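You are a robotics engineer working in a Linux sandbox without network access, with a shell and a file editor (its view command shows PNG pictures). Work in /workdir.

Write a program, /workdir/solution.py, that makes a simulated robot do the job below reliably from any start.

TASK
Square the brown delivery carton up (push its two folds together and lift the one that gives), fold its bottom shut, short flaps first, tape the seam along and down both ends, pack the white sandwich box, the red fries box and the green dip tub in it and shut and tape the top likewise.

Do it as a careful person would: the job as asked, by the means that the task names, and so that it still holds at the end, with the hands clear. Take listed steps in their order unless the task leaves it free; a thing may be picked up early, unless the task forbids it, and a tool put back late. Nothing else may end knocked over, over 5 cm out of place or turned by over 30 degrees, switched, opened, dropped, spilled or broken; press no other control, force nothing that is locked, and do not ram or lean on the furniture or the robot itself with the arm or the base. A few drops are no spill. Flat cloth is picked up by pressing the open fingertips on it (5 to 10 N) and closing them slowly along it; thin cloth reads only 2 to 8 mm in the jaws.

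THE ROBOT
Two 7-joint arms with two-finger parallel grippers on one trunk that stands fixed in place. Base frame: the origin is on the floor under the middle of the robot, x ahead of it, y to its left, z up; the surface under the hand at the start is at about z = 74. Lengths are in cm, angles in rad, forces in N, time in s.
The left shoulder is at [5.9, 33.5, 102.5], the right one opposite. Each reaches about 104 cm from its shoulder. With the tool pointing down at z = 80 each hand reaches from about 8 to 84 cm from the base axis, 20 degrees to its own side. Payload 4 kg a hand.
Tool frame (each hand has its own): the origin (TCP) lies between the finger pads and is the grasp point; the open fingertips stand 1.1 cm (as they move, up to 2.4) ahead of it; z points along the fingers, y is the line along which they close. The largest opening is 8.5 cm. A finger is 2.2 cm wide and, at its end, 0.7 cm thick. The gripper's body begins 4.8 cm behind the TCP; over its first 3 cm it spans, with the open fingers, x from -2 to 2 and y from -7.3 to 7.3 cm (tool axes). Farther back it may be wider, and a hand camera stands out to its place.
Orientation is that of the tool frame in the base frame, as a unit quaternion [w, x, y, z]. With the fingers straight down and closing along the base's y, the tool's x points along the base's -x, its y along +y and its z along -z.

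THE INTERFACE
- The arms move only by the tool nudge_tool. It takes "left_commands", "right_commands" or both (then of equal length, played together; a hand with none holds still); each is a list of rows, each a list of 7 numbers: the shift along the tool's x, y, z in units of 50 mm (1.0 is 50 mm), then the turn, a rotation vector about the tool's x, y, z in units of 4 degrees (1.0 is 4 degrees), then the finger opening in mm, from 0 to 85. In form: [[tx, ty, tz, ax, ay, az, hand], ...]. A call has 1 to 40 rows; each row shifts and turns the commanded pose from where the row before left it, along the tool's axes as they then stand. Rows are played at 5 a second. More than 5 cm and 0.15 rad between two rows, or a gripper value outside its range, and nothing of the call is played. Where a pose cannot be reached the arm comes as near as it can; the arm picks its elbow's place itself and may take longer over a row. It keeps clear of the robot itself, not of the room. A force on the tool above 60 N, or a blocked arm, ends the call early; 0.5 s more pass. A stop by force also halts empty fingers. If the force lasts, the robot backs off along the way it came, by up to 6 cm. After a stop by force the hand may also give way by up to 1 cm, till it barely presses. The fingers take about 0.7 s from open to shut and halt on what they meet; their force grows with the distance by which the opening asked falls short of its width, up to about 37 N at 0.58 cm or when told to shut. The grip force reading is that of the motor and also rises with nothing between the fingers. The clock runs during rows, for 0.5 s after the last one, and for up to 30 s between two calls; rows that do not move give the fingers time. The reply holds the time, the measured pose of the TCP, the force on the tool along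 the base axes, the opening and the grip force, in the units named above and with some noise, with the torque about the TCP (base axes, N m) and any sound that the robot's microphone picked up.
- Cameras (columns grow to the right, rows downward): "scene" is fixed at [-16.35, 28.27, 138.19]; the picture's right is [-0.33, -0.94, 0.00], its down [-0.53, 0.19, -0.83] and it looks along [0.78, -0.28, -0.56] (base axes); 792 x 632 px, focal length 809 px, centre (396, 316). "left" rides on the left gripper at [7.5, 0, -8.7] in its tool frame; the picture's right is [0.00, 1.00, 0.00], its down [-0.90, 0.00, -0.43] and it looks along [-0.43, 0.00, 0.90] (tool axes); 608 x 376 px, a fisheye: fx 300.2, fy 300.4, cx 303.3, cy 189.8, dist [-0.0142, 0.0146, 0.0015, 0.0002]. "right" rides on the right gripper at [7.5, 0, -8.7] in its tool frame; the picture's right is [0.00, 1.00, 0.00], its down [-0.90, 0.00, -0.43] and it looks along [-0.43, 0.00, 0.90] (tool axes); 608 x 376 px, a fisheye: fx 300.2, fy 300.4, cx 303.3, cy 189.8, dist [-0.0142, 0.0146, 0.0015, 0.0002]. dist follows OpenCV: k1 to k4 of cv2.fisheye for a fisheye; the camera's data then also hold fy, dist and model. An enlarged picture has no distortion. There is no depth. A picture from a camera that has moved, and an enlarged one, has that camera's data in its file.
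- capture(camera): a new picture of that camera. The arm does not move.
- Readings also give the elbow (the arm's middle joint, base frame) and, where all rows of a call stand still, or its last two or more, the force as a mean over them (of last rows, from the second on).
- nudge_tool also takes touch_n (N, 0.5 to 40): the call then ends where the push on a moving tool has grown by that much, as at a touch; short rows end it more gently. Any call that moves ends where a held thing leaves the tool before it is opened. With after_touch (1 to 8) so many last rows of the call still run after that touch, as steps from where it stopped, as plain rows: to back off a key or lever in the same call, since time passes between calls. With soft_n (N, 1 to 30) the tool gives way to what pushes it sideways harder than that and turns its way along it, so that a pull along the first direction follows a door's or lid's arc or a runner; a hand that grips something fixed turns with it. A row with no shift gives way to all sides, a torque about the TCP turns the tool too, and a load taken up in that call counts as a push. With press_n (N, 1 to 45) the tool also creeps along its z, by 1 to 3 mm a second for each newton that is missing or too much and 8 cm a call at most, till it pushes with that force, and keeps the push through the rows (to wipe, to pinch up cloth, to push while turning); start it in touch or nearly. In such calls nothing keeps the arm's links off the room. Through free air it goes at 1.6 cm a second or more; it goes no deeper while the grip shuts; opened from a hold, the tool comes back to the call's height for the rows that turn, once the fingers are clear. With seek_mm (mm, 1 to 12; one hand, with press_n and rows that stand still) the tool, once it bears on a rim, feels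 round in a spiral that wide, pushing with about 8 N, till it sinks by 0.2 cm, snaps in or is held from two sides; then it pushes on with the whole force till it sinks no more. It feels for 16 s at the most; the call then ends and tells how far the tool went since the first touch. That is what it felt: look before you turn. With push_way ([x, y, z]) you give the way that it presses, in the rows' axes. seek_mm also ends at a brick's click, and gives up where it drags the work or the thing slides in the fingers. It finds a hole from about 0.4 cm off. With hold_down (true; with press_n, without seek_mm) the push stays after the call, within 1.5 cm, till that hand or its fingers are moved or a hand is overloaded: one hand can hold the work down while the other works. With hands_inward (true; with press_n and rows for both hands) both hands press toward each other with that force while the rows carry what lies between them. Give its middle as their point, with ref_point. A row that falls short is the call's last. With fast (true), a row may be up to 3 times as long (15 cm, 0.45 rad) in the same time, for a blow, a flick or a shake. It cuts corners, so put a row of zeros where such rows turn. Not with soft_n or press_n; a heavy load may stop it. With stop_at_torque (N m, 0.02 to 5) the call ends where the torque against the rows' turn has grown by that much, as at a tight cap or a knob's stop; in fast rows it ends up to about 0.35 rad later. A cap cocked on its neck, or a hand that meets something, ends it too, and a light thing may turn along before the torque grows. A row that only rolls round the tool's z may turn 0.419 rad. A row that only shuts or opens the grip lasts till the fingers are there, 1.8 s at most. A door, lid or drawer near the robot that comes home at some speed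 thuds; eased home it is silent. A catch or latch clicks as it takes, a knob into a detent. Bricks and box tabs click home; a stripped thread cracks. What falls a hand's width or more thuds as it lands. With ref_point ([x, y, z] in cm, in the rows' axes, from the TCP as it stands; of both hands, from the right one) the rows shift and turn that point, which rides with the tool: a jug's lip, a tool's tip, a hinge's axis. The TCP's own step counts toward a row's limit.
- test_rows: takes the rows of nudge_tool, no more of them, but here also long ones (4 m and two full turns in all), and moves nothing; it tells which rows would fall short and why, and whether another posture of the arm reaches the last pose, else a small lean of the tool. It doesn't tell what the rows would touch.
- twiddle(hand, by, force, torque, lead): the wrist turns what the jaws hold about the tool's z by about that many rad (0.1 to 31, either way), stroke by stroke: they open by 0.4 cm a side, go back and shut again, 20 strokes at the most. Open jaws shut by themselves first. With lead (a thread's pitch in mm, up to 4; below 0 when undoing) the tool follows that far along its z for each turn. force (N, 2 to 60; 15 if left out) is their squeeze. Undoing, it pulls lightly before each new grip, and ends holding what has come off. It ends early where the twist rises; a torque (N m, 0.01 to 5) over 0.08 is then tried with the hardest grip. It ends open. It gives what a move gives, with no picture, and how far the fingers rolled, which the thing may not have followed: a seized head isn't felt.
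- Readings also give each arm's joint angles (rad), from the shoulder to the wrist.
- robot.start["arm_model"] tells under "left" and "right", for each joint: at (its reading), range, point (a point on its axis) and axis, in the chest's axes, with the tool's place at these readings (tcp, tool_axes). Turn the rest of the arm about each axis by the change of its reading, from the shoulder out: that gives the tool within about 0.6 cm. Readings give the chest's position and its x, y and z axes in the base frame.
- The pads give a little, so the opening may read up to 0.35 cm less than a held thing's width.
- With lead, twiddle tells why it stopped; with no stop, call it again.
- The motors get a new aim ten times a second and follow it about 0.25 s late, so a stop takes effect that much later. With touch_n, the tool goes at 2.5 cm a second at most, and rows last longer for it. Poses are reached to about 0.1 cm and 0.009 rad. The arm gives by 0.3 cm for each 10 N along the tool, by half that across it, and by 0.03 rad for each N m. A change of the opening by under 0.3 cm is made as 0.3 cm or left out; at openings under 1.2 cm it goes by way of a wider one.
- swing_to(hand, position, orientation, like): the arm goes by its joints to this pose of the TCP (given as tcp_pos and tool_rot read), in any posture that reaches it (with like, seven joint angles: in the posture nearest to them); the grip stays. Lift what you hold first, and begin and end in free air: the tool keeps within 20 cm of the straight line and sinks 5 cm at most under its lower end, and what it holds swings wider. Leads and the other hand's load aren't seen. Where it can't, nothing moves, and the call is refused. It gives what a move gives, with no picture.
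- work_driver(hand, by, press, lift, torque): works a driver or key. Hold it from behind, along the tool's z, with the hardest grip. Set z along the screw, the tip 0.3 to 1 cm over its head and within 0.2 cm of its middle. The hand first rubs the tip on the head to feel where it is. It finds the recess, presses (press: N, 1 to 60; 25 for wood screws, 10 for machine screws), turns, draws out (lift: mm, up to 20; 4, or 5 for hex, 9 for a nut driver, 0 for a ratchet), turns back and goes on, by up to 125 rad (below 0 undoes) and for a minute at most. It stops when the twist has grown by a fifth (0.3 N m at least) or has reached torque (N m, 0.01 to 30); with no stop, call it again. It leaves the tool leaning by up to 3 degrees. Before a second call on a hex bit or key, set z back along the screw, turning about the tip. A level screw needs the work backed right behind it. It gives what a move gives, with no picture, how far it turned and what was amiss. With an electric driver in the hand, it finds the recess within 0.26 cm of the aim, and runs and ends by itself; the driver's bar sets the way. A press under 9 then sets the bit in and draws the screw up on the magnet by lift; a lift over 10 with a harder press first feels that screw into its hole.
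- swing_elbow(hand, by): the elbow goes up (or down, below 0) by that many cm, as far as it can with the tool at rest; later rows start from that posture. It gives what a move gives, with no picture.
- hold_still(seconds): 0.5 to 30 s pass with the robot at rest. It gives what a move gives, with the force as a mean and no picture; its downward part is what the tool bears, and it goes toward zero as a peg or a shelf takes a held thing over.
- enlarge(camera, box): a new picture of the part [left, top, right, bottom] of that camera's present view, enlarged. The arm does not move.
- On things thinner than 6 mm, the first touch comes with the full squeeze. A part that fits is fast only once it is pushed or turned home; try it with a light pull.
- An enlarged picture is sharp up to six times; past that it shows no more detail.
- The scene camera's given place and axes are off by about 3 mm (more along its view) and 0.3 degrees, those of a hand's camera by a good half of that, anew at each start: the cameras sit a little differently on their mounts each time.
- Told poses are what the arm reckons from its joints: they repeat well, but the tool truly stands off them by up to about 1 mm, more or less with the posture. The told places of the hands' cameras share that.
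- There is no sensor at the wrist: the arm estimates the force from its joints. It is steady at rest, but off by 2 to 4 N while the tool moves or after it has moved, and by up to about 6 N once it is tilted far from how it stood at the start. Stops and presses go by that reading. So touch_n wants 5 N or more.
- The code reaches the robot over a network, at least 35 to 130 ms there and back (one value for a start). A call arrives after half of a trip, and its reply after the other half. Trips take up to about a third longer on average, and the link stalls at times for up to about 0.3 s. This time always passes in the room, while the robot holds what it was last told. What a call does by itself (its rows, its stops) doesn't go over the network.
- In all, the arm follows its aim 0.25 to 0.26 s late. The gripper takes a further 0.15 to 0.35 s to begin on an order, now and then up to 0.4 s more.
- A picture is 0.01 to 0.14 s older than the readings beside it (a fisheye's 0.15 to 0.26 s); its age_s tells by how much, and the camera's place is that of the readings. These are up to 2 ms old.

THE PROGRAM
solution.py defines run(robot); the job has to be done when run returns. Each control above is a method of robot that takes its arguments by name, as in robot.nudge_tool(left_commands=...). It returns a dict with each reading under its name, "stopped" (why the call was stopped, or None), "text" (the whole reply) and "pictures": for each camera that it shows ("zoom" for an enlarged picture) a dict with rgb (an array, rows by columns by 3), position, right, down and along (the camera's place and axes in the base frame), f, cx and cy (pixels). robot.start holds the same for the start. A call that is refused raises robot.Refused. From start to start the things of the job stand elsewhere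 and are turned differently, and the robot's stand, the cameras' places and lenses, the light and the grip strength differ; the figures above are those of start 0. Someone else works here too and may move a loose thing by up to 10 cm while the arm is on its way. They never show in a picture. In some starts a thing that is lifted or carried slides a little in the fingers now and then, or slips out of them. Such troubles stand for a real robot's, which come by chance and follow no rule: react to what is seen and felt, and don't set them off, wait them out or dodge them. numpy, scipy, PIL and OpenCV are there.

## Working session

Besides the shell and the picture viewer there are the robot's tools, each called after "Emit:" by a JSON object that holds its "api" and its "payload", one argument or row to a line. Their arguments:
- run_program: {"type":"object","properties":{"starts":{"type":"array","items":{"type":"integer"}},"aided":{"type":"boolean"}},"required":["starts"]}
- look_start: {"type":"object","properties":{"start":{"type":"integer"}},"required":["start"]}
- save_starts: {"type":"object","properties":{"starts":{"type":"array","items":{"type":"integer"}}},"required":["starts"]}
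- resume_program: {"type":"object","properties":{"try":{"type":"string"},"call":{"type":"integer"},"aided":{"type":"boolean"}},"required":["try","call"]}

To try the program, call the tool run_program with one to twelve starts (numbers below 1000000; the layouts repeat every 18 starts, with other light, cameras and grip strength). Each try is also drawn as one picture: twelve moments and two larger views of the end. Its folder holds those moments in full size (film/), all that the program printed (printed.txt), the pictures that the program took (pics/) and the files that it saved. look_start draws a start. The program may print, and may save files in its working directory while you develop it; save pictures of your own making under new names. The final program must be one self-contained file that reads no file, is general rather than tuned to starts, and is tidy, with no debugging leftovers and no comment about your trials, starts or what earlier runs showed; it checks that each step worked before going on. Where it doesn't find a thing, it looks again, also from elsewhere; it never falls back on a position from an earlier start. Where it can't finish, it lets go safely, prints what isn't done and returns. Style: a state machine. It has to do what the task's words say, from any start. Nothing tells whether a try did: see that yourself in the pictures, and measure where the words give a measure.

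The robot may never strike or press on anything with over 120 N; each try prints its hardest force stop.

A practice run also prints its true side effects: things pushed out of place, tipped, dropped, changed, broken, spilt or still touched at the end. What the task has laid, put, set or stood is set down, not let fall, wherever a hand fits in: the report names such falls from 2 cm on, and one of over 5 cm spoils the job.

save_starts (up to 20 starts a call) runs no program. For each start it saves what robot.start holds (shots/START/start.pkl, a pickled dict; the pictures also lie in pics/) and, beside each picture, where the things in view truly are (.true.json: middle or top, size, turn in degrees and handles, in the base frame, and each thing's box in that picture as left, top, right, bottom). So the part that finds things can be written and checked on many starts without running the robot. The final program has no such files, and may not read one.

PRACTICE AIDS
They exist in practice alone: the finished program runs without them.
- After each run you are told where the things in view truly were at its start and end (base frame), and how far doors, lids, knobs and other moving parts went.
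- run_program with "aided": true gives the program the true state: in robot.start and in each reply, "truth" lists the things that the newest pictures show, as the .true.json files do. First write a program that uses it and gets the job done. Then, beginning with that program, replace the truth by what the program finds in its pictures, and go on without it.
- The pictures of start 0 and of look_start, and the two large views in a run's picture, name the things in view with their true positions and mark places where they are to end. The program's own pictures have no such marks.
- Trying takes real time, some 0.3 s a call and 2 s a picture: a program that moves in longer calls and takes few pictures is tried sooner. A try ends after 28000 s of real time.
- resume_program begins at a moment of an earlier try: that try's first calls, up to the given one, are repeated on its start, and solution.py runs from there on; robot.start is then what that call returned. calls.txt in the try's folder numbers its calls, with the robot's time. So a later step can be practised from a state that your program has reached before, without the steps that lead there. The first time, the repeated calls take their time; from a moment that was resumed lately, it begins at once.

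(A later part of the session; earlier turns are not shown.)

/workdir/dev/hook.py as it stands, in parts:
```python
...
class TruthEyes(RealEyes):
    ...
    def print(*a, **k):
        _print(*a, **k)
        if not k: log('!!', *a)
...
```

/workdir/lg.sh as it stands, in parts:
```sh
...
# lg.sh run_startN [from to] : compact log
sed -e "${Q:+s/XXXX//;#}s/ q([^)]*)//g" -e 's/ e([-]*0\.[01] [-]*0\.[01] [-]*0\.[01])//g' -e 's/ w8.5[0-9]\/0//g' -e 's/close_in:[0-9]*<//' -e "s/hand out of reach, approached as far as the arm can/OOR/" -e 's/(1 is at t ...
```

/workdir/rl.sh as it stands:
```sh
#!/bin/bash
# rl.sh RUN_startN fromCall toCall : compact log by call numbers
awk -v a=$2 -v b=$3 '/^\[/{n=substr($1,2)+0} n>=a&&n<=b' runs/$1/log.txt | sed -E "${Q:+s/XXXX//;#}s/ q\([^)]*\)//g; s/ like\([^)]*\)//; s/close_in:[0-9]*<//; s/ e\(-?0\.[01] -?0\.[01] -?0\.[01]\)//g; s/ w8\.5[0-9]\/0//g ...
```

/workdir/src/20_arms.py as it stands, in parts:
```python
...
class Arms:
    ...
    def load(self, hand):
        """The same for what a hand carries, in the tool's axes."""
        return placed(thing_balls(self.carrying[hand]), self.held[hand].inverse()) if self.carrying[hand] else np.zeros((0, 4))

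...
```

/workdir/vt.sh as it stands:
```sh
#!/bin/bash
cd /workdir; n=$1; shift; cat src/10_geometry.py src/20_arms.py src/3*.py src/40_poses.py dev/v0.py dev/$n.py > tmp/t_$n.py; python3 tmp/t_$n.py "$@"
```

View /workdir/start0/pics/000_scene.png

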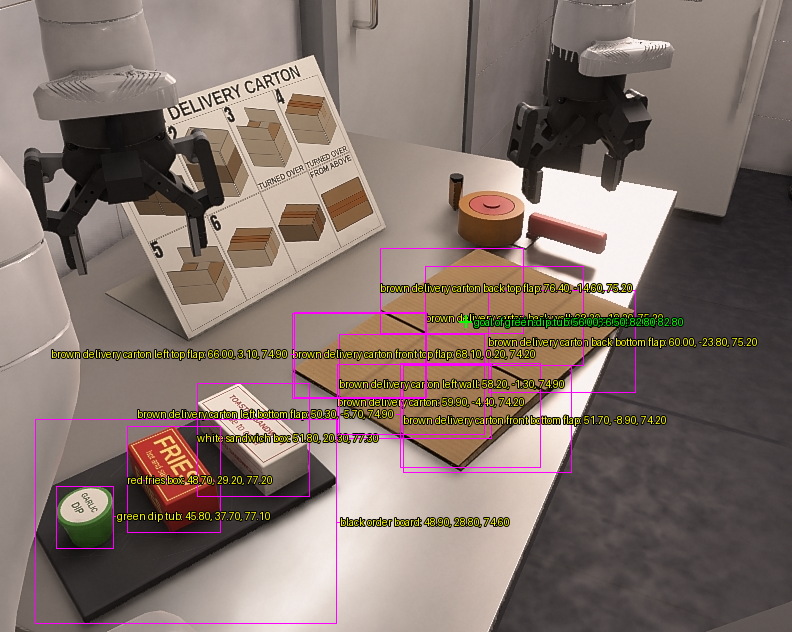

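```bash
cd /workdir && cat dev/v0.py dev/v13.py dev/v15.py dev/dry.py; ls runs/028_start9 runs/028_start9/film
```

```text
import pickle,json,time,sys,glob
from PIL import Image
np.set_printoptions(precision=2,suppress=True,linewidth=200)
L=json.load(open('dev/layouts.json'))
TN = {SANDWICH: 'white sandwich box', FRIES: 'red fries box', TUB: 'green dip tub', GUN: 'red tape gun', CARTON:'brown delivery carton'}
class R: pass
ST0=pickle.load(open("shots/0/start.pkl","rb"))
def arms_of(reading,carrying=None):
    r=R(); r.start={**ST0,**reading}; a=Arms(r,None)
    if carrying:
        a.carrying=carrying
        for h,t in carrying.items():
            if t: a.held[h]=gun_grip() if t==GUN else food_grip(t,36 if t==TUB else 5)
    return a
def overlay(v,colour,items=(),raw=False):
    im=v.rgb.copy()
    if not raw:
        m=v.maps[colour]; im[m>.5]=(im[m>.5]*.5+np.array([255,0,255])*.5).astype(np.uint8); z=np.abs(m)<.01; im[z]=(im[z]*.6+np.array([0,0,255])*.4).astype(np.uint8)
    for model,pose,col in items:
        for solids in model.values():
            cv2.drawContours(im,cv2.findContours(v.outline(solids,pose),cv2.RETR_LIST,cv2.CHAIN_APPROX_NONE)[0],-1,col,1)
    return im
def sheet(ims,cols,w,name='tmp/m.png',labels=None):
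    h=int(w*.66); W=np.zeros((h*((len(ims)+cols-1)//cols),w*cols,3),np.uint8)
    for k,im in enumerate(ims):
        s=min(w/im.shape[1],h/im.shape[0]); im=cv2.resize(im,None,fx=s,fy=s,interpolation=cv2.INTER_AREA)[:h,:w]
        if labels: cv2.putText(im,str(labels[k]),(3,16),0,.55,(255,255,0),1)
        W[h*(k//cols):h*(k//cols)+im.shape[0],w*(k%cols):w*(k%cols)+im.shape[1]]=im
    Image.fromarray(W).save(name)
def start_views(s):
    st=pickle.load(open(f'shots/{s}/start.pkl','rb')); a=arms_of(st)
    return [View(st['pictures'][c],a) for c in ('scene','left','right')]

def unplain(v):
    if isinstance(v,tuple) and v and isinstance(v[0],str) and v[0]=='Pose': return Pose(v[1],v[2])
    if isinstance(v,tuple) and v and isinstance(v[0],str) and v[0]=='Shape': return Shape(*v[1:])
    if isinstance(v,list): return [unplain(x) for x in v]
    return v
def load(f):
    r=pickle.load(open(f,'rb'))
    for k in ('guess','shape','shapes','held'):
        if k in r: r[k]=unplain(r[k])
    for p in r['pics'].values(): p['rgb']=cv2.imdecode(p['png'],1)
    return r
class Rb:
    def __init__(s,pics): s.pics=pics
    def capture(s,camera): return {'pictures':s.pics}
def eyes_of(r):
    a=arms_of(r['reading'],r['carrying'])
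    if r.get('held'):
        for h,v in zip(HANDS,r['held']):
            if v: a.held[h]=v
    return Eyes(Rb(r['pics']),a)
for f in sys.argv[1:]:
    r=load(f); e=eyes_of(r); vs=e.look(); deck=r['deck']
    sh=Shape(BOTTOM_UP if deck>15 else UPRIGHT,90,90,90,90); box=refine(vs,carton_model(sh),r['guess'],2,.1)[0]
    stations = [(-HALF_LENGTH, -3), (-HALF_LENGTH, -1.5), *((x, 0) for x in range(-10, 11, 4)), (HALF_LENGTH, -1.5), (HALF_LENGTH, -3)]
    points = np.array([[vec(x, y, deck + z) for y in (-1.2, 1.2, -4.5, 4.5)] for x, z in stations]); best=np.zeros(len(stations))
    for view, side in zip(vs[1:], (-1, 1)):
        image = np.log(cv2.GaussianBlur(view.rgb.astype(np.float32), (0, 0), 2) + 6)
        c=view.sample(image[...,0]-image[...,1],box.point(points)); d=c[:,:2].mean(1)-c[:,2:].mean(1)
        best=np.maximum(best,d*(side * points[:, 0, 0] > -HALF_LENGTH))
    print(f[5:-10],e.taped(box,deck),(100*best).round().astype(int))
def dec(v):
    if not isinstance(v, dict): return v
    if '~P' in v: return Pose(np.array(v['~P'][0]), np.array(v['~P'][1]), v['~P'][2])
    if '~S' in v: return Shape(*v['~S'])
    if '~s' in v: return set(v['~s'])
    if '~B' in v:
        b = Bench.__new__(Bench); vars(b).update(dec(v['~B'])); return b
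    return {k: dec(x) for k, x in v.items()}
for f in sorted(glob.glob('runs/028*/states.json')):
    seen=set()
    for n,st in json.load(open(f)).items():
        j=dec(st['job']); t=j['shape'].turns
        if st['state']!='tape' or t in seen: continue
        seen.add(t); box=j['box']; deck=MIDDLE[t]+5.3; o=''
        lw=(box@beside_seam(deck,-1)).wrist; S=SHOULDER['left']; d=unit((lw-S)*vec(1,1,0))
        for x,z,lean in ((-12,1,28),(-15,0,45),(-14,-5,58)):
            w=(box@taping(x,deck+z,lean)@gun_grip()).wrist-S
            o+=f' |along {w@d:.0f} side {np.cross(w,d)[2]:.0f} up {w[2]:.0f}'
        print(f[9:-12],t,box.p[:2].round(),round(box.yaw),f'Lstretch {np.linalg.norm(lw-S):.0f} up {lw[2]-S[2]:.0f}',o)
# kinematic dry run of the whole job on the known layouts
import traceback
GUNS={0:(92,-28,33),1:(70,-66,18),2:(100,-32,48),3:(96,-36,40),4:(94,-37,45),5:(96,-38,30),6:(92,-31,46),7:(71,-64,-17),8:(91,-35,53),9:(67,-66,12),10:(95,-37,45),11:(95,-34,22),12:(66,-58,-1),13:(95,-37,39),14:(71,-63,-1),15:(77,-58,-1),16:(95,-37,41),17:(99,-36,55)}
E=json.load(open('dev/edges.json')); V=os.environ.get('V')
def stack():
    f=sys._getframe(1); out=[]
    while f:
        if isinstance(f.f_locals.get('self'),Job) and f.f_code.co_name not in ('lead','go','run','<lambda>','close_in','find_carton'): out.append(f.f_code.co_name)
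        f=f.f_back
    return out
class Fake:
    class Refused(Exception): pass
    def __init__(s,st):
        s.link={h:Linkage(st,h) for h in HANDS}; s.q={h:np.array(st[h+'_joint angles'],float) for h in HANDS}
        s.cmd={h:s.link[h].poses(s.q[h][None])[0] for h in HANDS}; s.grip=dict.fromkeys(HANDS,85); s.t=0; s.notes=[]; s.swings=0; s.ts=0; s.job=None
        s.start={**st,**s.reply()}; s.worst={}
    def reply(s,text=''):
        r={'text':text+'\nheard: rip snap','stopped':None,'time_s':s.t}; st=stack()
        for h in HANDS:
            p,R,P,_=s.link[h].forward(s.q[h][None]); x,y,z,w=Rotation.from_matrix(R[0]).as_quat(); wd=s.grip[h]/10
            if 'fold_long' in st and h=='left': wd=max(wd,.45)
            if h=='right' and s.job and ('fetch_gun' in st or s.job.arms.carrying[h]==GUN): wd=max(wd,2.2)
            r.update({h+'_tcp_pos':p[0],h+'_tool_rot':[w,x,y,z],h+'_joint angles':s.q[h],h+'_elbow':P[0,3],h+'_width':wd,h+'_finger_force':20,h+'_ft_force':[0,0,0]})
        return r
    def note(s,key,v):
        s.worst[key]=max(s.worst.get(key,-9),v)
    def nudge_tool(s,touch_n=None,**c):
        n=len(next(iter(c.values()))); s.t+=.6; where='<'.join(stack()[:2])
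        for k in range(n):
            s.t+=.2; text=''
            for key,rows in c.items():
                h=key[:-9]; row=np.array(rows[k]); assert np.linalg.norm(row[:3])<=1 and np.radians(4)*np.linalg.norm(row[3:6])<=.15 and 0<=row[6]<=85,row
                s.cmd[h]=s.cmd[h]@Pose(5*row[:3],Rotation.from_rotvec(np.radians(4)*row[3:6]).as_matrix()); s.grip[h]=row[6]
                q,m=s.link[h].approach(s.q[h][None],s.cmd[h],5); s.q[h]=q[0]; d,a=s.link[h].poses(q)[0].gap(s.cmd[h])
                if not 'travel' in [f.name for f in traceback.extract_stack()]:
                    s.note((where,h[0],'lim'),(np.abs(q[0])-s.link[h].ends+.25).max()); s.note((where,h[0],'sing'),.2-abs(q[0][5]))
                if d>.4 or a>2:
                    text+=f'{h} hand out of reach, approached: row {k+1} (\n'; s.cmd[h]=s.link[h].poses(q)[0]; s.notes.append(f'short {where} {h[0]} {d:.1f} {a:.0f} q{q[0].round(1)}')
            if text: break
        return s.reply(text)
    def swing_to(s,hand,position,orientation,like):
        w,x,y,z=orientation; g=Pose(np.array(position),Rotation.from_quat([x,y,z,w]).as_matrix())
        q,m=s.link[hand].approach(np.array([like]),g,20); dt=1+2.8*np.abs(q[0]-s.q[hand]).max(); s.t+=dt; s.ts+=dt; s.swings+=1
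        s.q[hand]=q[0]; s.cmd[hand]=s.link[hand].poses(q)[0]
        if V: print('     swing',hand,q[0].round(1),f'{dt:.0f}s')
        return s.reply()
    def hold_still(s,seconds): s.t+=seconds; return s.reply()
class Eyes:
    def __init__(s,robot,arms): s.r=robot
    def survey(s):
        l=L[str(START)]; f={n:Pose.on_table(*l[TN[n]]['centre'][:2],l[TN[n]]['yaw'],BOARD*(n!=CARTON)) for n in (CARTON,*SIZE)}
        f[GUN]=Pose.on_table(*GUNS[START],3); return f
    def table_edge(s,flat):
        a,d=E[str(START)]; R=rot(Z,a); return Pose(R[:,1]*d+TABLE*Z,R)
    def carton(s,g,shape): return g
    def likeliest(s,box,shapes): return shapes[0],box
    def gun(s,g): return g
    def food(s,n,g): return g
    def __getattr__(s,n): return lambda *a:True
Arms.spread=lambda s,b:1
Arms.lag=lambda s,h:(lambda j:j.box.R[:,0]*.37*max(0,13.6-(j.box.inverse()@s.aim[h]@s.held[h].inverse()).point(ROLLER)[0])+.35*Z)(s.robot.job)
_travel=Arms.travel; _arc=Arms._arc; _risk=Arms._risk; RISKS=[]
def risk(s,h,p):
    r=_risk(s,h,p); RISKS.append(r); return r
Arms._risk=risk
_swing=Arms._swing; _move=Arms.move
def swing(s,h,q,g):
    RISKS.clear(); _swing(s,h,q,g); s.robot.note(('<'.join(stack()[:2]),h[0],'swingrisk'),min(RISKS)-1.5)
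Arms._swing=swing
def travel(s,**w):
    where='<'.join(stack()[:2]); start=dict(s.aim); n=s.robot.swings
    rk={h:_risk(s,h,_arc(s,h,listed(w[h])[0])) for h in w}
    _travel(s,**w)
    for h in w:
        way=listed(w[h]); st=s.linkage[h].strain(s.joints(h)[None],s._dense(h,way[0],way))[0]
        s.robot.note((where,h[0],'strain'),st-1.5)
        if s.robot.swings==n: s.robot.note((where,h[0],'risk'),rk[h]-1.5)
        if V: print(f'  {where} {h[0]} q{s.joints(h).round(1)} strain {st:.1f} risk {rk[h]:.1f}')
Arms.travel=travel
for START in map(int,sys.argv[1:] or range(18)):
    t0=time.time(); r=Fake(pickle.load(open(f'shots/{START}/start.pkl','rb'))); j=r.job=Job(r); print('==',START,end=' '); j.run(j.survey)
    print(f'  {r.t:.0f}s swings {r.swings} {r.ts:.0f}s cpu {time.time()-t0:.0f}', '; '.join(f'{a} {h} {k} {v:.1f}' for (a,h,k),v in r.worst.items() if v>.05))
    for n in r.notes[:3]: print('    ',n)
runs/028_start9:
calls.txt
film
film.png
log.txt
look_0003_likeliest.pkl
look_0003_survey.pkl
look_0010_carton.pkl
look_0026_likeliest.pkl
look_0034_carton.pkl
look_0043_likeliest.pkl
look_0052_carton.pkl
look_0066_likeliest.pkl
look_0072_carton.pkl
look_0085_likeliest.pkl
look_0089_carton.pkl
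look_0100_likeliest.pkl
look_0104_gun.pkl
look_0114_carton.pkl
look_0139_carton.pkl
look_0142_carton.pkl
look_0168_carton.pkl
look_0171_carton.pkl
look_0235_gun.pkl
look_0242_likeliest.pkl
look_0242_taped.pkl
look_0248_carton.pkl
look_0257_likeliest.pkl
look_0261_carton.pkl
look_0270_likeliest.pkl
look_0275_food.pkl
look_0279_food.pkl
look_0296_food.pkl
look_0305_carton.pkl
look_0312_food.pkl
look_0312_inside.pkl
look_0317_food.pkl
look_0332_food.pkl
look_0341_carton.pkl
look_0348_food.pkl
look_0348_inside.pkl
look_0353_food.pkl
look_0362_carton.pkl
look_0369_food.pkl
look_0369_inside.pkl
look_0373_carton.pkl
look_0385_likeliest.pkl
look_0392_carton.pkl
look_0405_likeliest.pkl
look_0409_carton.pkl
look_0420_likeliest.pkl
look_0424_gun.pkl
look_0434_carton.pkl
look_0492_gun.pkl
look_0496_likeliest.pkl
look_0496_taped.pkl
pics
printed.txt
solution.py
states.json

runs/028_start9/film:
00_0s.png
01_84s.png
02_168s.png
03_231s.png
04_377s.png
05_509s.png
06_590s.png
07_679s.png
08_789s.png
09_825s.png
10_946s.png
11_983s.png
```

```bash
cd /workdir && ./vt.sh v13 runs/*/look*taped.pkl 2>&1 | tail -50
```

```text
024_start1/look_0161 True [18 18 17 17 18 19 19 20 21 20]
024_start1/look_0428 True [19 18 18 18 18 18 19 20 20 20]
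024_start10/look_0178 False [ 0 19 20 18 18 18 15 12 20 19]
024_start10/look_0411 False [18 19 15  0  0  0  0  0 20 20]
024_start12/look_0180 False [ 0  0 18 18 19 20 21 15 18 17]
024_start12/look_0413 False [ 0  1 18 18 18 20 20 19 18 17]
024_start17/look_0170 True [20 20 19 18 18 18 16 10 20 19]
024_start17/look_0391 True [18 19 20 19 19 19 18 13 20 19]
024_start4/look_0155 True [18 18 19 18 18 18 14 12 20 19]
024_start5/look_0161 True [17 18 19 19 18 18 15 12 20 19]
024_start5/look_0382 False [ 0  0 19 19 19 18 17 15 19 19]
026_start12/look_0063 True [18 18 18 18 18 19 19 20 21 21]
028_start0/look_0185 False [18 18 18 18 17 17 12  6 21 20]
028_start0/look_0265 False [18 18 18 18 18 17 13  6 20 20]
028_start0/look_0349 False [18 18 18 18 18 17 12  6 21 20]
028_start0/look_0430 False [18 18 19 18 18 16 13  6 21 20]
028_start11/look_0182 True [19 19 20 18 18 18 16 11 20 20]
028_start13/look_0179 True [19 20  3  8  9 10 10 13  3  3]
028_start14/look_0223 True [18 18 18 17 18 18 19 19 21 21]
028_start14/look_0535 True [17 17 18 17 18 18 19 20 20 20]
028_start15/look_0185 True [19 19 16 17 17 18 19 20 20 20]
028_start15/look_0476 True [19 18 17 17 18 18 19 19 21 20]
028_start16/look_0256 True [18 18 20 20 19 19 17 12 20 20]
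028_start2/look_0173 True [18 18 19 19 19 19 17 12 20 19]
028_start2/look_0469 True [18 19 20 19 19 19 19 15 20 20]
028_start3/look_0236 True [19 19 18 18 18 18 14  9 20 19]
028_start6/look_0174 True [24 24 19 18 18 18 15  9 20 19]
028_start8/look_0173 True [18 18 17 17 17 17 13  9 19 19]
028_start8/look_0399 True [18 18 18 18 18 18 17 12 19 19]
028_start9/look_0242 True [19 19 19 17 17 18 19 20 21 21]
028_start9/look_0496 True [19 18 19 18 18 19 20 20 21 21]
```

```bash
cd /workdir && ./vt.sh v15; grep -n ">>\|!!" runs/028_start9/log.txt | head -50; ./rl.sh 028_start9 424 492
```

```text
start0 1 [ 65. -14.] -63 Lstretch 67 up 13  |along 34 side 25 up 30 |along 25 side 15 up 22 |along 21 side 10 up 10
start11 1 [ 65. -14.] -63 Lstretch 67 up 13  |along 33 side 24 up 30 |along 24 side 14 up 22 |along 21 side 10 up 10
start13 1 [ 63. -17.] -68 Lstretch 68 up 13  |along 34 side 24 up 30 |along 25 side 13 up 22 |along 22 side 9 up 10
start14 1 [ 62. -20.] -71 Lstretch 71 up 13  |along 36 side 23 up 30 |along 28 side 12 up 22 |along 24 side 8 up 10
start14 3 [ 62. -23.] -69 Lstretch 69 up 5  |along 38 side 26 up 21 |along 29 side 16 up 14 |along 25 side 12 up 2
start15 1 [ 66. -14.] -67 Lstretch 70 up 13  |along 34 side 22 up 30 |along 26 side 11 up 22 |along 23 side 7 up 10
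start15 3 [ 67. -17.] -65 Lstretch 69 up 5  |along 37 side 25 up 21 |along 28 side 14 up 14 |along 24 side 10 up 2
start16 1 [ 65. -19.] -66 Lstretch 69 up 13  |along 36 side 26 up 30 |along 27 side 15 up 22 |along 24 side 11 up 10
start16 3 [ 64. -16.] -55 Lstretch 61 up 5  |along 34 side 31 up 21 |along 23 side 22 up 14 |along 19 side 19 up 2
start2 1 [65. -7.] -68 Lstretch 68 up 13  |along 31 side 18 up 30 |along 24 side 6 up 22 |along 21 side 2 up 10
start2 3 [ 68. -10.] -64 Lstretch 69 up 5  |along 34 side 22 up 21 |along 26 side 11 up 14 |along 23 side 6 up 2
start3 1 [ 65. -14.] -65 Lstretch 68 up 13  |along 34 side 24 up 30 |along 25 side 13 up 22 |along 22 side 9 up 10
start3 3 [ 64. -14.] -71 Lstretch 70 up 5  |along 34 side 20 up 21 |along 27 side 8 up 14 |along 24 side 4 up 2
start6 1 [ 65. -14.] -66 Lstretch 68 up 13  |along 33 side 23 up 30 |along 25 side 12 up 22 |along 22 side 8 up 10
start6 3 [ 68. -18.] -65 Lstretch 71 up 5  |along 38 side 25 up 21 |along 29 side 15 up 14 |along 26 side 10 up 2
start7 1 [ 63. -20.] -67 Lstretch 68 up 13  |along 35 side 25 up 30 |along 26 side 15 up 22 |along 23 side 11 up 10
start8 1 [ 63. -18.] -67 Lstretch 68 up 13  |along 34 side 25 up 30 |along 26 side 15 up 22 |along 22 side 11 up 10
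start8 3 [ 64. -20.] -67 Lstretch 69 up 5  |along 37 side 25 up 21 |along 28 side 15 up 14 |along 24 side 11 up 2
start9 1 [ 62. -20.] -68 Lstretch 69 up 13  |along 35 side 25 up 30 |along 26 side 15 up 22 |along 23 side 11 up 10
start9 3 [ 62. -23.] -69 Lstretch 69 up 5  |along 37 side 26 up 21 |along 28 side 16 up 14 |along 25 side 12 up 2
2:>> square at call 3
23:>> turn at call 26
37:>> fold_short at call 43
57:>> fold_long at call 66
73:>> fold_long at call 85
85:>> fetch_gun at call 100
91:>> tape at call 107
116:!! tape: the roller does not meet the carton
121:>> tape at call 136
144:!! tape: the roller does not meet the carton
150:>> tape at call 165
210:>> return_gun at call 224
220:>> inspect at call 235
227:>> turn at call 242
239:>> turn at call 257
249:>> pack at call 270
284:>> pack at call 312
315:>> pack at call 348
333:>> fold_short at call 369
346:>> fold_long at call 385
363:>> fold_long at call 405
375:>> fetch_gun at call 420
381:>> tape at call 427
435:>> return_gun at call 481
445:>> inspect at call 492
449:>> finish at call 496
454:!! The carton is packed and taped.
[425] 831s fetch_gun:304 |r p(44.8 -19.8 3.0) e(0.2 0.4 -6.9) F(-2 1 2) w5.52/0
[426] 833s fetch_gun:305 |r p(44.7 -19.8 3.0) F(-2 2 2) w2.21/36
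[427] 835s fetch_gun:310 |r p(44.7 -19.7 6.0) e(-0.0 0.0 3.0) F(-2 2 -3) w2.21/36  d(-0.0 -0.3) 1 in(-4.0 1.8 4.3)
>> tape at call 427
[428] 839s find_carton:107 |l p(-5.4 -0.0 24.3) e(13.7 -4.0 8.8) F(-1 3 -0) w8.01/0
[429] 841s find_carton:107 swing_to |r p(43.1 -14.8 37.8) e(-1.6 5.0 31.8) F(-1 2 -3) w2.21/36  d(-0.0 -0.3) 1 in(-4.0 1.7 4.3)
[430] 848s find_carton:107 swing_to |r p(23.7 -1.5 48.7) e(-19.4 13.3 10.8) F(-1 1 -2) w2.21/36  d(-0.0 -0.3) 1 in(-4.1 1.7 4.3)
[431] 850s find_carton:107 swing_to |r p(30.2 -0.0 29.8) e(6.5 1.5 -18.8) F(-2 0 -2) w2.21/36
[432] 851s find_carton:107 |r p(30.2 -0.0 29.9) F(-2 0 -2) w2.21/36  d(-0.0 -0.3) 1 in(-4.0 1.7 4.2)
   see carton  (61.9 -22.9) -69 err(-0.3 0.1) -1.3 (0.87 0.98 45688.60) 0.7s
[435] 853s tape:322 |l p(-5.4 0.0 19.2) e(-0.4 -0.1 -5.1) F(-0 3 2) w8.01/0  d(0.3 -0.1) 1 in(-4.0 1.7 4.2)
[436] 855s tape:323 |l p(-5.2 0.1 13.3) e(0.3 0.1 -6.0) F(1 4 11) w8.20/3  d(0.3 -0.1) 1 in(-4.0 1.7 4.3)
[437] 857s tape:324 |l p(-5.1 0.1 11.9) e(0.4 0.1 -0.4) F(0 2 20) w8.37/8  d(0.3 -0.1) 1 in(-4.0 1.8 4.3)
[438] 860s tape:326 |r e(-2.5 -0.2 -9.4) F(-2 0 -3) ROL(14.84 0.03 -5.22) w2.21/36  d(0.3 -0.1) 1 in(-4.1 1.7 4.2)
[439] 862s land:351<tape:327 |r e(-0.2 0.0 0.1) F(-3 1 -4) ROL(14.60 0.04 -5.15) w2.21/36  d(0.3 -0.1) 1 in(-4.0 1.8 4.2)
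[440] 863s land:351<tape:327 |r e(-0.2 0.0 0.1) F(-2 1 -4) ROL(14.31 0.05 -5.15) w2.21/36  d(0.3 -0.1) 1 in(-4.0 1.7 4.2)
[441] 864s land:351<tape:327 |r e(-0.2 0.0 0.1) F(-3 1 -5) ROL(14.09 0.03 -5.14) w2.21/36
[442] 865s land:351<tape:327 |r F(-0 2 -4) ROL(14.03 0.02 -5.23) w2.21/35  d(0.3 -0.1) 1 in(-4.0 1.8 4.2)
[443] 866s land:351<tape:327 |r F(2 2 -4) ROL(14.00 0.03 -5.35) w2.21/36
[444] 867s land:351<tape:327 |r F(2 2 -2) ROL(13.94 0.03 -5.41) w2.21/36 ['rip']  d(0.3 -0.1) 1 in(-4.0 1.8 4.3)
[445] 870s roll:362<tape:327 |r e(0.3 -0.0 2.6) F(3 1 -4) ROL(13.94 0.02 -3.00) w2.21/36 ['snap, rip']  d(0.3 -0.1) 1 in(-4.1 1.8 4.2)
[446] 872s roll:362<tape:327 |r e(0.5 -0.0 2.5) F(3 1 -4) ROL(13.91 0.01 -0.52) w2.21/35 ['rip']  d(0.3 -0.1) 1 in(-4.0 1.7 4.3)
[447] 878s tape:328 |r e(-14.3 -0.1 7.7) F(-2 3 -4) ROL(11.48 -0.13 2.59) w2.21/36  d(0.3 -0.1) 1 in(-4.0 1.8 4.2)
[448] 879s land:351<tape:329 |r e(0.1 -0.0 -0.6) F(-1 2 -4) ROL(11.44 -0.07 2.05) w2.21/36
[449] 880s land:351<tape:329 |r e(0.1 -0.0 -0.2) F(-1 1 -4) ROL(11.43 -0.10 1.76) w2.21/36  d(0.3 -0.1) 1 in(-4.0 1.8 4.3)
[450] 881s land:351<tape:329 |r e(0.1 -0.0 -0.2) F(-2 2 -4) ROL(11.44 -0.08 1.58) w2.21/36
[451] 882s land:351<tape:329 |r e(0.1 -0.0 -0.2) F(-2 1 -3) ROL(11.50 -0.09 1.27) w2.21/36  d(0.3 -0.1) 1 in(-4.0 1.8 4.2)
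[452] 884s land:351<tape:329 |r F(-2 1 3) ROL(11.47 -0.02 1.25) w2.21/36 ['rip']  d(0.3 -0.1) 1 in(-4.0 1.7 4.2)
[453] 886s roll:362<tape:329 |r e(-2.6 0.0 0.2) F(1 2 7) ROL(9.03 0.07 1.22) w2.21/36 ['rip']
[454] 888s roll:362<tape:329 |r e(-2.6 -0.0 0.5) F(-0 2 4) ROL(6.21 -0.02 1.24) w2.21/36 ['rip']  d(0.3 -0.1) 1 in(-4.0 1.7 4.3)
[455] 890s roll:362<tape:329 |r e(-2.6 -0.1 0.5) F(0 2 5) ROL(3.41 -0.06 1.22) w2.21/36 ['rip']  d(0.3 -0.1) 1 in(-4.0 1.8 4.3)
[456] 892s tape:330 |l p(-5.4 -0.0 14.3) e(0.1 -0.0 4.2) F(-0 3 0)  d(0.3 -0.1) 1 in(-4.0 1.7 4.2)
[457] 894s tape:331 |l p(-7.3 6.7 15.9) e(-1.8 6.7 1.6) F(-0 4 -1)  d(0.3 -0.1) 1 in(-4.0 1.8 4.2)
[458] 897s tape:332 |l p(-7.3 6.7 12.9) e(0.0 0.0 -3.1) F(-7 1 16)
[459] 900s roll:362<tape:333 |r e(-4.2 -0.1 0.5) F(-1 3 5) ROL(0.38 0.02 1.25) w2.21/36 ['rip']  d(0.3 -0.1) 1 in(-4.0 1.7 4.3)
[460] 902s roll:362<tape:333 |r e(-4.2 -0.1 0.4) F(-0 2 5) ROL(-2.62 0.04 1.26) w2.21/35 ['rip, rip']  d(0.3 -0.1) 1 in(-4.1 1.7 4.2)
[461] 905s roll:362<tape:333 |r e(-4.1 -0.2 0.2) F(-1 3 4) ROL(-5.52 0.02 1.25) w2.21/36 ['rip']  d(0.3 -0.1) 1 in(-4.1 1.7 4.3)
[462] 908s roll:362<tape:333 |r e(-4.1 -0.2 0.1) F(-1 2 3) ROL(-8.57 -0.03 1.25) w2.21/36 ['rip, rip']  d(0.3 -0.1) 1 in(-4.1 1.7 4.2)
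[463] 911s roll:362<tape:333 |r e(-4.4 -0.2 -0.3) F(-2 3 -0) ROL(-12.48 -0.12 0.70) w2.21/36 ['rip']  d(0.3 -0.1) 0 in(-4.1 1.7 4.3)
[464] 916s tape:334 |r e(-11.7 -0.1 -7.3) F(-1 4 -2) ROL(-15.06 0.01 -0.74) w2.21/36  d(0.3 -0.1) 0 in(-4.0 1.7 4.2)
[465] 918s land:351<tape:335 |r e(0.8 -0.1 0.2) F(-1 4 -3) ROL(-14.39 -0.09 -0.83) w2.21/36  d(0.3 -0.1) 0 in(-4.1 1.7 4.3)
[466] 919s land:351<tape:335 |r e(0.4 -0.2 0.2) F(-1 5 -3) ROL(-14.13 -0.14 -0.81) w2.21/36  d(0.3 -0.1) 0 in(-4.0 1.6 4.2)
[467] 920s land:351<tape:335 |r e(0.4 -0.2 0.2) F(-1 5 -3) ROL(-13.84 -0.14 -0.78) w2.21/36  d(0.3 -0.1) 0 in(-4.0 1.7 4.2)
[468] 921s land:351<tape:335 |r e(0.4 -0.2 0.2) F(-2 4 -3) ROL(-13.61 -0.18 -0.85) w2.21/36  d(0.3 -0.1) 0 in(-4.0 1.7 4.3)
[469] 922s land:351<tape:335 |r e(0.3 -0.2 0.2) F(-2 3 -4) ROL(-13.41 -0.13 -0.77) w2.21/36  d(0.3 -0.1) 0 in(-4.0 1.7 4.2)
[470] 924s land:351<tape:335 |r e(0.3 -0.2 0.2) F(-4 3 -3) ROL(-13.32 -0.08 -0.88) w2.21/36  d(0.3 -0.1) 0 in(-4.1 1.7 4.2)
[471] 925s land:351<tape:335 |r e(0.2 -0.2 0.2) F(-6 4 -3) ROL(-13.27 -0.07 -1.08) w2.21/36
[472] 926s land:351<tape:335 |r e(0.1 -0.2 0.2) F(-7 4 -2) ROL(-13.19 -0.06 -1.10) w2.21/36 ['rip']  d(0.3 -0.1) 1 in(-4.1 1.6 4.2)
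[473] 928s roll:362<tape:335 |r e(-0.0 -0.2 -1.9) F(-7 4 -3) ROL(-13.11 -0.04 -3.26) w2.21/36 ['rip']  d(0.4 -0.1) 1 in(-4.1 1.7 4.3)
[474] 930s roll:362<tape:335 |r e(-0.2 -0.3 -2.0) F(-6 4 -2) ROL(-13.08 -0.10 -5.44) w2.21/36 ['rip, snap, rip']  d(0.4 -0.1) 1 in(-4.0 1.7 4.3)
[475] 932s cut_tape:373<tape:336 |r e(2.1 -0.2 2.3) F(-6 3 -4) ROL(-13.01 -0.04 -5.39) w2.21/36  d(0.4 -0.1) 1 in(-4.0 1.6 4.2)
[476] 933s cut_tape:373<tape:336 |r e(0.9 -0.2 0.9) F(-5 4 -4) ROL(-13.03 -0.06 -5.39) w2.21/36  d(0.4 -0.1) 1 in(-4.1 1.7 4.2)
[477] 934s cut_tape:373<tape:336 |r e(0.9 -0.2 0.9) F(-6 3 -3) ROL(-13.11 -0.10 -5.35) w2.21/36 ['snap']
[478] 936s cut_tape:376<tape:336 |r e(-3.8 -0.2 0.1) F(-1 4 -4) ROL(-16.29 -0.12 -5.06) w2.21/35  d(0.4 -0.1) 1 in(-4.1 1.6 4.2)
[479] 941s cut_tape:377<tape:336 |r e(50.5 0.0 13.0) F(-1 1 -3) ROL(20.26 0.09 5.09) w2.21/35  d(0.4 -0.1) 1 in(-4.0 1.7 4.2)
[480] 943s tape:340 |l p(-7.3 6.7 16.9) e(0.0 0.0 5.4) F(0 4 0)
[481] 944s tape:341 |l p(-17.3 6.7 20.9) e(-10.0 0.0 4.0) F(-1 4 0)
>> return_gun at call 481
[482] 946s set_down:474<return_gun:381 swing_to |r p(18.2 -2.4 51.5) e(-5.0 -2.4 16.1) F(-2 4 -4) w2.21/36
[483] 953s set_down:474<return_gun:381 swing_to |r p(42.9 -16.8 40.6) e(24.7 -14.4 -11.0) F(-1 3 -4) w2.21/36  d(0.4 -0.1) 1 in(-4.1 1.7 4.2)
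[484] 956s set_down:474<return_gun:381 swing_to |r p(44.9 -20.1 10.1) e(2.0 -3.3 -30.5) F(-1 2 -3) w2.21/36  d(0.4 -0.1) 1 in(-4.0 1.8 4.3)
[485] 957s set_down:474<return_gun:381 |r p(44.9 -20.1 10.0) F(-1 2 -3) w2.21/36  d(0.4 -0.1) 1 in(-4.0 1.7 4.2)
[486] 959s set_down:475<return_gun:381 |r p(44.8 -20.0 3.8) e(-0.1 0.1 -6.3) F(-2 2 -2) w2.21/35  d(0.4 -0.1) 1 in(-4.0 1.7 4.3)
[487] 960s set_down:476<return_gun:381 |r p(44.9 -20.0 3.0) e(-0.0 0.0 -0.8) F(-1 2 -2) w2.21/36  d(0.4 -0.1) 1 in(-4.1 1.8 4.3)
[488] 962s release:482<set_down:477 |r p(44.9 -20.0 3.0) F(-1 1 1) w5.04/0  d(0.4 -0.1) 1
[489] 965s set_down:478<return_gun:381 |r p(44.9 -20.0 9.8) e(-0.0 0.1 6.8) F(-0 1 1) w5.04/0
   see gun  (67.1 -67.0) 14 err(-0.5 -0.2) -1.7 (0.88 0.99 10730.60) 1.0s
>> inspect at call 492
```

```bash
cd /workdir && cat dev/v7.py; ./vt.sh v7 runs/028_start13/look_0179_taped.pkl runs/028_start0/look_0185_taped.pkl runs/028_start6/look_0174_taped.pkl
```

```text
ims=[];lab=[]
for f in sys.argv[1:]:
    r=load(f)
    for c in ('left','right'):
        im=r['pics'][c]['rgb']; ims.append(im); lab.append(f.split('/')[1][4:]+' '+f.split('_')[-2]+' '+c)
sheet(ims,4 if len(ims)>2 else 2,380 if len(ims)>2 else 600,labels=lab)
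```

View /workdir/tmp/m.png

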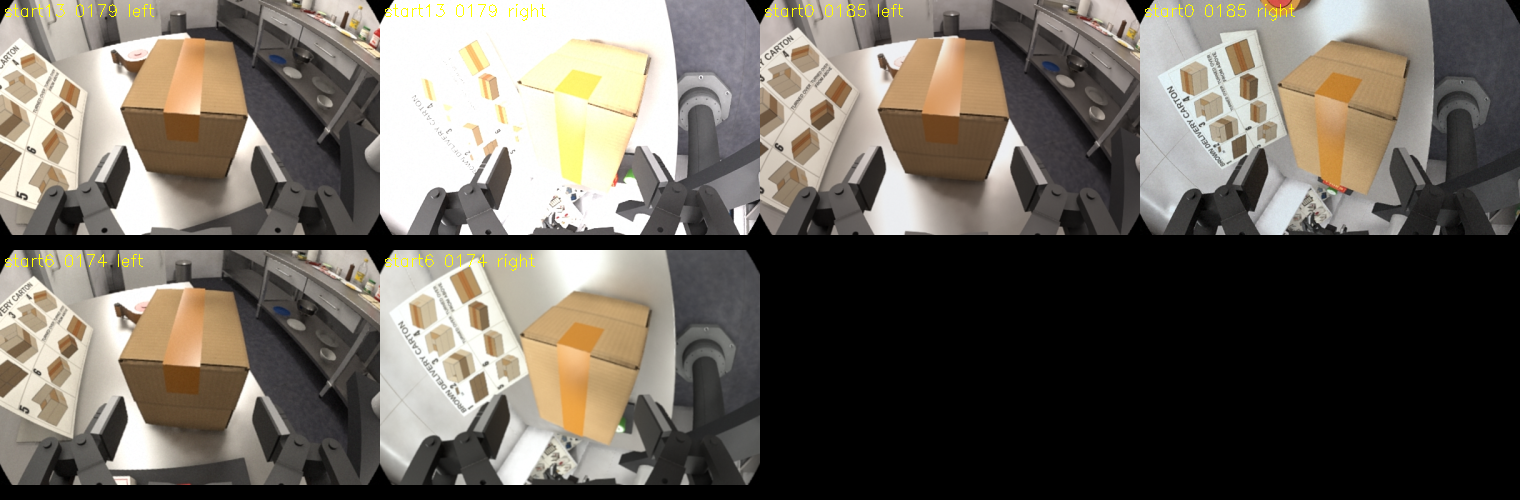

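```bash
cd /workdir && grep -n "SLIDE\|slipped\|left the tool\|thud" runs/02[3-8]*/log.txt | grep -v "tape:3\|tape:2[0-9][0-9] |l" | sed -E 's/ q\([^)]*\)//g; s/ like\([^)]*\)//; s/=>.*//' | cut -c1-260; cat runs/028_start16/printed.txt | head -30
```

```text
runs/023_start12/log.txt:137:[167] 428s close_in:78<find_carton:99 |l p(-56.1 22.9 19.8) e(-0.1 -0.1 -0.3) F(5 -1 -0) w5.99/0 |r p(-55.0 -5.9 21.2) e(-0.1 0.1 0.1) F(-4 -1 -0) ['heard: thud, thud'] 
runs/024_start10/log.txt:84:[108] 234s close_in:84<find_carton:104 |r p(31.6 8.9 34.2) e(-2.5 -4.7 22.2) F(1 -1 -0) STOP stopped in row 6 (right hand): the held thing left the tool; the commanded pose is now the measured one ['heard: thud'] 
runs/024_start10/log.txt:85:!! tape: the tape gun slipped out of the fingers
runs/024_start10/log.txt:109:   SLIDE tape gun (-3.6 1.8 4.0) -> (-3.2 1.6 4.1)
runs/024_start10/log.txt:274:[339] 670s rise:67<fetch_gun:307 |r p(34.7 9.5 12.2) e(-0.8 -0.7 7.2) F(1 -4 -0) STOP stopped in row 4 (right hand): the held thing left the tool; the commanded pose is now the measured one 
runs/024_start10/log.txt:275:   SLIDE tape gun (-3.9 1.8 4.1) -> (1.4 -2.6 11.8)
runs/024_start10/log.txt:276:!! fetch_gun: the tape gun slipped out of the fingers
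runs/024_start12/log.txt:128:   SLIDE tape gun (-3.9 1.7 4.1) -> (-3.1 3.0 3.5)
runs/024_start12/log.txt:131:   SLIDE tape gun (-3.1 3.0 3.5) -> (-5.1 1.7 2.8)
runs/024_start12/log.txt:148:   SLIDE tape gun (-5.1 1.7 2.8) -> (-4.7 1.7 3.9)
runs/024_start12/log.txt:327:   SLIDE tape gun (-3.9 1.7 4.2) -> (-3.1 3.0 3.8)
runs/024_start12/log.txt:330:   SLIDE tape gun (-3.1 3.0 3.8) -> (-2.9 3.3 3.5)
runs/024_start12/log.txt:332:   SLIDE tape gun (-2.9 3.3 3.5) -> (-4.7 1.7 2.7)
runs/024_start12/log.txt:338:   SLIDE tape gun (-4.7 1.7 2.7) -> (-4.3 1.7 3.9)
runs/024_start15/log.txt:112:   SLIDE tape gun (-3.9 1.7 4.1) -> (-3.3 3.0 3.5)
runs/024_start15/log.txt:115:   SLIDE tape gun (-3.3 3.0 3.5) -> (-4.9 1.6 2.2)
runs/024_start17/log.txt:85:[108] 235s close_in:84<fetch_gun:298 |r p(40.1 15.4 12.0) e(10.9 13.3 -34.9) F(-3 1 -1) w7.84/0 ['heard: thud'] 
runs/024_start17/log.txt:86:   SLIDE tape gun (-3.9 1.8 4.2) -> (15.5 2.4 -3.0)
runs/024_start17/log.txt:91:   SLIDE tape gun (15.5 2.4 -3.0) -> (0.9 1.9 8.9)
runs/024_start17/log.txt:96:   SLIDE tape gun (0.9 1.9 8.9) -> (-3.9 1.9 4.1)
runs/024_start17/log.txt:279:   SLIDE tape gun (-4.0 1.8 4.1) -> (-3.9 1.7 4.5)
runs/024_start17/log.txt:316:   SLIDE tape gun (-3.9 1.7 4.5) -> (-3.4 1.8 4.8)
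runs/024_start2/log.txt:89:[112] 245s close_in:84<fetch_gun:298 |r p(43.1 16.2 11.9) e(8.7 13.9 -35.0) F(0 -1 -1) w7.44/0 ['heard: thud'] 
runs/024_start2/log.txt:90:   SLIDE tape gun (-3.2 1.8 4.1) -> (21.4 15.2 -9.1)
runs/024_start2/log.txt:95:   SLIDE tape gun (21.4 15.2 -9.1) -> (1.3 1.8 9.2)
runs/024_start2/log.txt:100:   SLIDE tape gun (1.3 1.8 9.2) -> (-4.8 3.2 3.8)
runs/024_start2/log.txt:102:   SLIDE tape gun (-4.8 3.2 3.8) -> (-4.7 6.3 5.2)
runs/024_start2/log.txt:103:!! fetch_gun: the tape gun slipped out of the fingers
runs/024_start2/log.txt:116:[138] 282s fetch_gun:301 |r p(28.2 -7.0 3.0) e(-0.0 0.0 0.0) F(-0 0 -0) ['heard: thud, thud']
runs/025_start7/log.txt:9:   SLIDE tape gun (-4.0 1.8 3.8) -> (-3.7 1.8 4.2)
runs/025_start7/log.txt:62:   SLIDE tape gun (-3.7 1.8 4.2) -> (-3.4 1.8 4.7)
runs/025_start7/log.txt:65:   SLIDE tape gun (-3.4 1.8 4.7) -> (-3.8 1.7 5.0)
runs/028_start14/log.txt:271:[301] 625s rise:70<pick:468 |l p(-26.3 30.8 12.5) e(0.0 0.1 6.0) F(1 -1 -1) w4.91/0 STOP stopped in row 2 (left hand): the held thing left the tool; the commanded pose is now the measured one 
runs/028_start14/log.txt:272:   SLIDE fries box (-0.7 0.1 1.0) -> (-2.6 0.6 8.9)
runs/028_start14/log.txt:273:!! pack: the fries box slipped out of the fingers
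runs/028_start16/log.txt:135:   SLIDE tape gun (-4.3 1.7 4.6) -> (-4.9 1.8 5.1)
runs/028_start16/log.txt:138:   SLIDE tape gun (-4.9 1.8 5.1) -> (-5.2 1.8 5.6)
runs/028_start16/log.txt:186:   SLIDE tape gun (-5.2 1.8 5.6) -> (-5.3 2.1 5.4)
runs/028_start16/log.txt:194:   SLIDE tape gun (-5.3 2.1 5.4) -> (-5.6 1.8 5.4)
runs/028_start16/log.txt:220:   SLIDE tape gun (-5.6 1.8 5.4) -> (-5.6 1.4 5.3)
runs/028_start16/log.txt:226:   SLIDE tape gun (-5.6 1.4 5.3) -> (-5.4 1.8 5.5)
runs/028_start16/log.txt:278:[299] 598s close_in:87<find_carton:107 |r p(-18.8 -5.7 30.3) e(9.0 2.5 3.6) F(-2 0 0) w5.12/0 STOP stopped in row 5 (right hand): the held thing left the tool; the commanded pose is now the measured one ['heard: thud'] 
runs/028_start16/log.txt:279:   SLIDE sandwich box (0.8 0.0 1.5) -> (-2.0 -1.5 27.3)
runs/028_start16/log.txt:280:!! pack: the sandwich box slipped out of the fingers
runs/028_start16/log.txt:342:   SLIDE dip tub (-0.8 0.1 0.8) -> (-1.2 0.1 -0.1)
runs/028_start16/log.txt:411:[452] 907s close_in:87<find_carton:107 swing_to |r p(27.8 0.1 45.3) e(5.9 0.8 -13.4) F(-3 -4 13) STOP stopped (right hand): the held thing left the tool; the commanded pose is now the measured one ['heard: thud'] 
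runs/028_start16/log.txt:412:!! tape: the tape gun slipped out of the fingers
runs/028_start3/log.txt:168:   SLIDE tape gun (-3.7 1.7 4.6) -> (-3.8 2.2 4.4)
runs/028_start3/log.txt:171:   SLIDE tape gun (-3.8 2.2 4.4) -> (-3.9 1.8 4.6)
runs/028_start3/log.txt:202:   SLIDE tape gun (-3.9 1.8 4.6) -> (-4.2 1.4 4.4)
runs/028_start3/log.txt:207:   SLIDE tape gun (-4.2 1.4 4.4) -> (-4.0 1.7 4.5)
runs/028_start3/log.txt:429:   SLIDE tape gun (-3.3 1.8 4.7) -> (-3.6 1.8 4.4)
runs/028_start3/log.txt:435:   SLIDE tape gun (-3.6 1.8 4.4) -> (-3.8 1.7 4.0)
runs/028_start3/log.txt:439:   SLIDE tape gun (-3.8 1.7 4.0) -> (-5.3 1.5 1.7)
runs/028_start3/log.txt:441:   SLIDE tape gun (-5.3 1.5 1.7) -> (-6.0 1.8 1.6)
runs/028_start3/log.txt:452:   SLIDE tape gun (-6.0 1.8 1.6) -> (-5.8 1.8 3.1)
runs/028_start3/log.txt:463:   SLIDE tape gun (-5.8 1.8 3.1) -> (-5.8 2.3 3.0)
runs/028_start3/log.txt:466:   SLIDE tape gun (-5.8 2.3 3.0) -> (-6.0 1.8 3.1)
runs/028_start3/log.txt:482:   SLIDE tape gun (-6.0 1.8 3.1) -> (-6.1 1.8 2.2)
runs/028_start3/log.txt:495:   SLIDE tape gun (-6.1 1.8 2.2) -> (-6.1 1.7 1.8)
runs/028_start3/log.txt:524:   SLIDE tape gun (-6.1 1.7 1.8) -> (-6.0 2.3 1.7)
runs/028_start3/log.txt:528:   SLIDE tape gun (-6.0 2.3 1.7) -> (-6.1 1.8 1.8)
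runs/028_start3/log.txt:543:   SLIDE tape gun (-6.1 1.8 1.8) -> (-6.1 1.8 1.4)
runs/028_start3/log.txt:545:   SLIDE tape gun (-6.1 1.8 1.4) -> (-5.9 2.3 1.3)
runs/028_start3/log.txt:547:   SLIDE tape gun (-5.9 2.3 1.3) -> (-6.1 1.7 1.2)
runs/028_start3/log.txt:558:   SLIDE tape gun (-6.1 1.7 1.2) -> (-6.0 1.7 0.8)
runs/028_start3/log.txt:564:[604] 1137s back_off:78<recover:34 |l p(-5.2 0.4 13.3) e(0.0 0.3 1.4) F(-4 1 3) w8.55/0 STOP stopped in row 4 (left hand): the held thing left the tool; the commanded pose is now the measured one ['hardest press of base, trunk or ar
runs/028_start3/log.txt:568:   SLIDE tape gun (-6.0 1.7 0.8) -> (-6.2 1.8 1.3)
runs/028_start3/log.txt:602:   SLIDE tape gun (-6.2 1.8 1.3) -> (-5.8 1.7 3.6)
runs/028_start6/log.txt:141:   SLIDE tape gun (-4.1 1.7 4.2) -> (-4.7 1.7 4.8)
runs/028_start6/log.txt:146:   SLIDE tape gun (-4.7 1.7 4.8) -> (-4.4 1.8 5.5)
runs/028_start6/log.txt:338:   SLIDE tape gun (-4.0 1.7 4.1) -> (-4.0 1.8 4.6)
runs/028_start6/log.txt:342:   SLIDE tape gun (-4.0 1.8 4.6) -> (-4.9 1.8 5.3)
runs/028_start6/log.txt:367:   SLIDE tape gun (-4.9 1.8 5.3) -> (-5.1 1.8 4.9)
runs/028_start6/log.txt:371:   SLIDE tape gun (-5.1 1.8 4.9) -> (-6.4 1.8 1.0)
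runs/028_start6/log.txt:409:   SLIDE tape gun (-6.4 1.8 1.0) -> (-6.5 1.7 1.3)
runs/028_start6/log.txt:459:   SLIDE tape gun (-6.5 1.7 1.3) -> (-6.1 1.7 4.1)
runs/028_start7/log.txt:97:[112] 254s close_in:87<find_carton:107 swing_to |r p(29.9 0.0 39.8) e(10.1 5.3 -25.4) F(-0 2 -1) STOP stopped (right hand): the held thing left the tool; the commanded pose is now the measured one ['heard: thud'] 
runs/028_start7/log.txt:98:   SLIDE tape gun (-4.3 1.7 4.5) -> (-21.5 23.3 22.4)
runs/028_start7/log.txt:99:!! tape: the tape gun slipped out of the fingers
runs/028_start9/log.txt:147:[163] 327s rise:70<back_off:80 |l p(-6.9 0.1 28.1) e(-0.1 -0.0 4.9) F(-1 4 1) w8.48/0 STOP stopped in row 3 (left hand): the held thing left the tool; the commanded pose is now the measured one 
runs/028_start9/log.txt:174:   SLIDE tape gun (-4.2 1.7 4.4) -> (-4.2 2.1 4.3)
runs/028_start9/log.txt:182:   SLIDE tape gun (-4.2 2.1 4.3) -> (-4.3 1.7 4.4)
square: an arm was stopped: stopped in row 11 (left hand): the force on the tool passed its limit at 64 N (the readings are from after the stop); the commanded pose is now the measured one
tape: the roller does not meet the carton
tape: the roller does not meet the carton
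pack: the sandwich box slipped out of the fingers
tape: the tape gun slipped out of the fingers
fetch_gun: the tape gun is not to be seen
fetch_gun: the tape gun is not to be seen
fetch_gun: the tape gun is not to be seen
fetch_gun: the tape gun is not to be seen
Not done: taping its top
```

```bash
cd /workdir && python3 -c "
import pickle,numpy as np
s=pickle.load(open('shots/0/start.pkl','rb'))
print(s['arm_model']['right']['range']); print(s['arm_model']['left']['range'])
import json
print(json.load(open('dev/edges.json')))
L=json.load(open('dev/layouts.json'))
for k,v in L.items():
    c=v['brown delivery carton']; g=v.get('red tape gun'); print(k,c['centre'],c['yaw'], g and (g['centre'],g['yaw'],g.get('size')), [n for n in v if 'carton' not in n][:9] if k=='0' else '')
"; cat dev/ed.py
```

```text
[[-3.05433, 3.05433], [-2.19911, 2.19911], [-3.05433, 3.05433], [0.03491, 2.53073], [-3.05433, 3.05433], [-2.04204, 2.04204], [-3.05433, 3.05433]]
[[-3.05433, 3.05433], [-2.19911, 2.19911], [-3.05433, 3.05433], [0.03491, 2.53073], [-3.05433, 3.05433], [-2.04204, 2.04204], [-3.05433, 3.05433]]
{'0': [-45.0, 19.744426355853392], '1': [-90.0, 44.4], '2': [-45.0, 24.67138161802344], '3': [-45.0, 19.590620433565952], '4': [-45.0, 14.26686142824235], '5': [-45.0, 14.47127701597078], '6': [-45.0, 19.54737008100568], '7': [-90.0, 44.55], '8': [-45.0, 14.708892449920654], '9': [-90.0, 44.900000000000006], '10': [-45.0, 14.365389565666213], '11': [-45.0, 19.628131265463168], '12': [-90.0, 39.5], '13': [-45.0, 14.76686142824235], '14': [-90.0, 44.75], '15': [-90.0, 49.75], '16': [-45.0, 14.51686142824235], '17': [-46.0, 19.918249774910464]}
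0 [59.9, -4.4, 74.2] -61.0 None ['white sandwich box', 'red fries box', 'green dip tub', 'black order board']
1 [62.9, -20.1, 74.2] -99.0 None 
2 [62.6, -1.9, 74.2] -48.0 None 
3 [60.7, 1.3, 74.2] -44.0 None 
4 [60.8, -13.4, 74.2] -45.0 None 
5 [60.3, -16.5, 74.2] -33.0 None 
6 [63.8, -10.7, 74.2] -53.0 None 
7 [60.8, -15.5, 74.2] -100.0 None 
8 [60.6, -10.1, 74.2] -53.0 None 
9 [67.9, -21.5, 74.2] -101.0 None 
10 [61.5, -12.9, 74.2] -55.0 None 
11 [64.5, -12.7, 74.2] -57.0 None 
12 [58.5, -17.5, 74.2] -90.0 None 
13 [60.8, -13.4, 74.2] -45.0 None 
14 [63.5, -22.5, 74.2] -90.0 ([67.5, -64.0, 76.9], 0.0, [30.7, 12.5, 5.8]) 
15 [68.5, -17.5, 74.2] -90.0 None 
16 [60.8, -13.4, 74.2] -45.0 None 
17 [61.0, -14.7, 74.2] -46.0 None 
def edit(f,*pairs):
    f='/workdir/'+f; s=open(f).read()
    for a,b in pairs:
        assert s.count(a)>=1,(f,a)
        s=s.replace(a,b)
    open(f,'w').write(s)
def between(f,a,b,new):
    f='/workdir/'+f; s=open(f).read(); i=s.index(a); j=s.index(b,i) if b else len(s)
    open(f,'w').write(s[:i]+new+s[j:])
```

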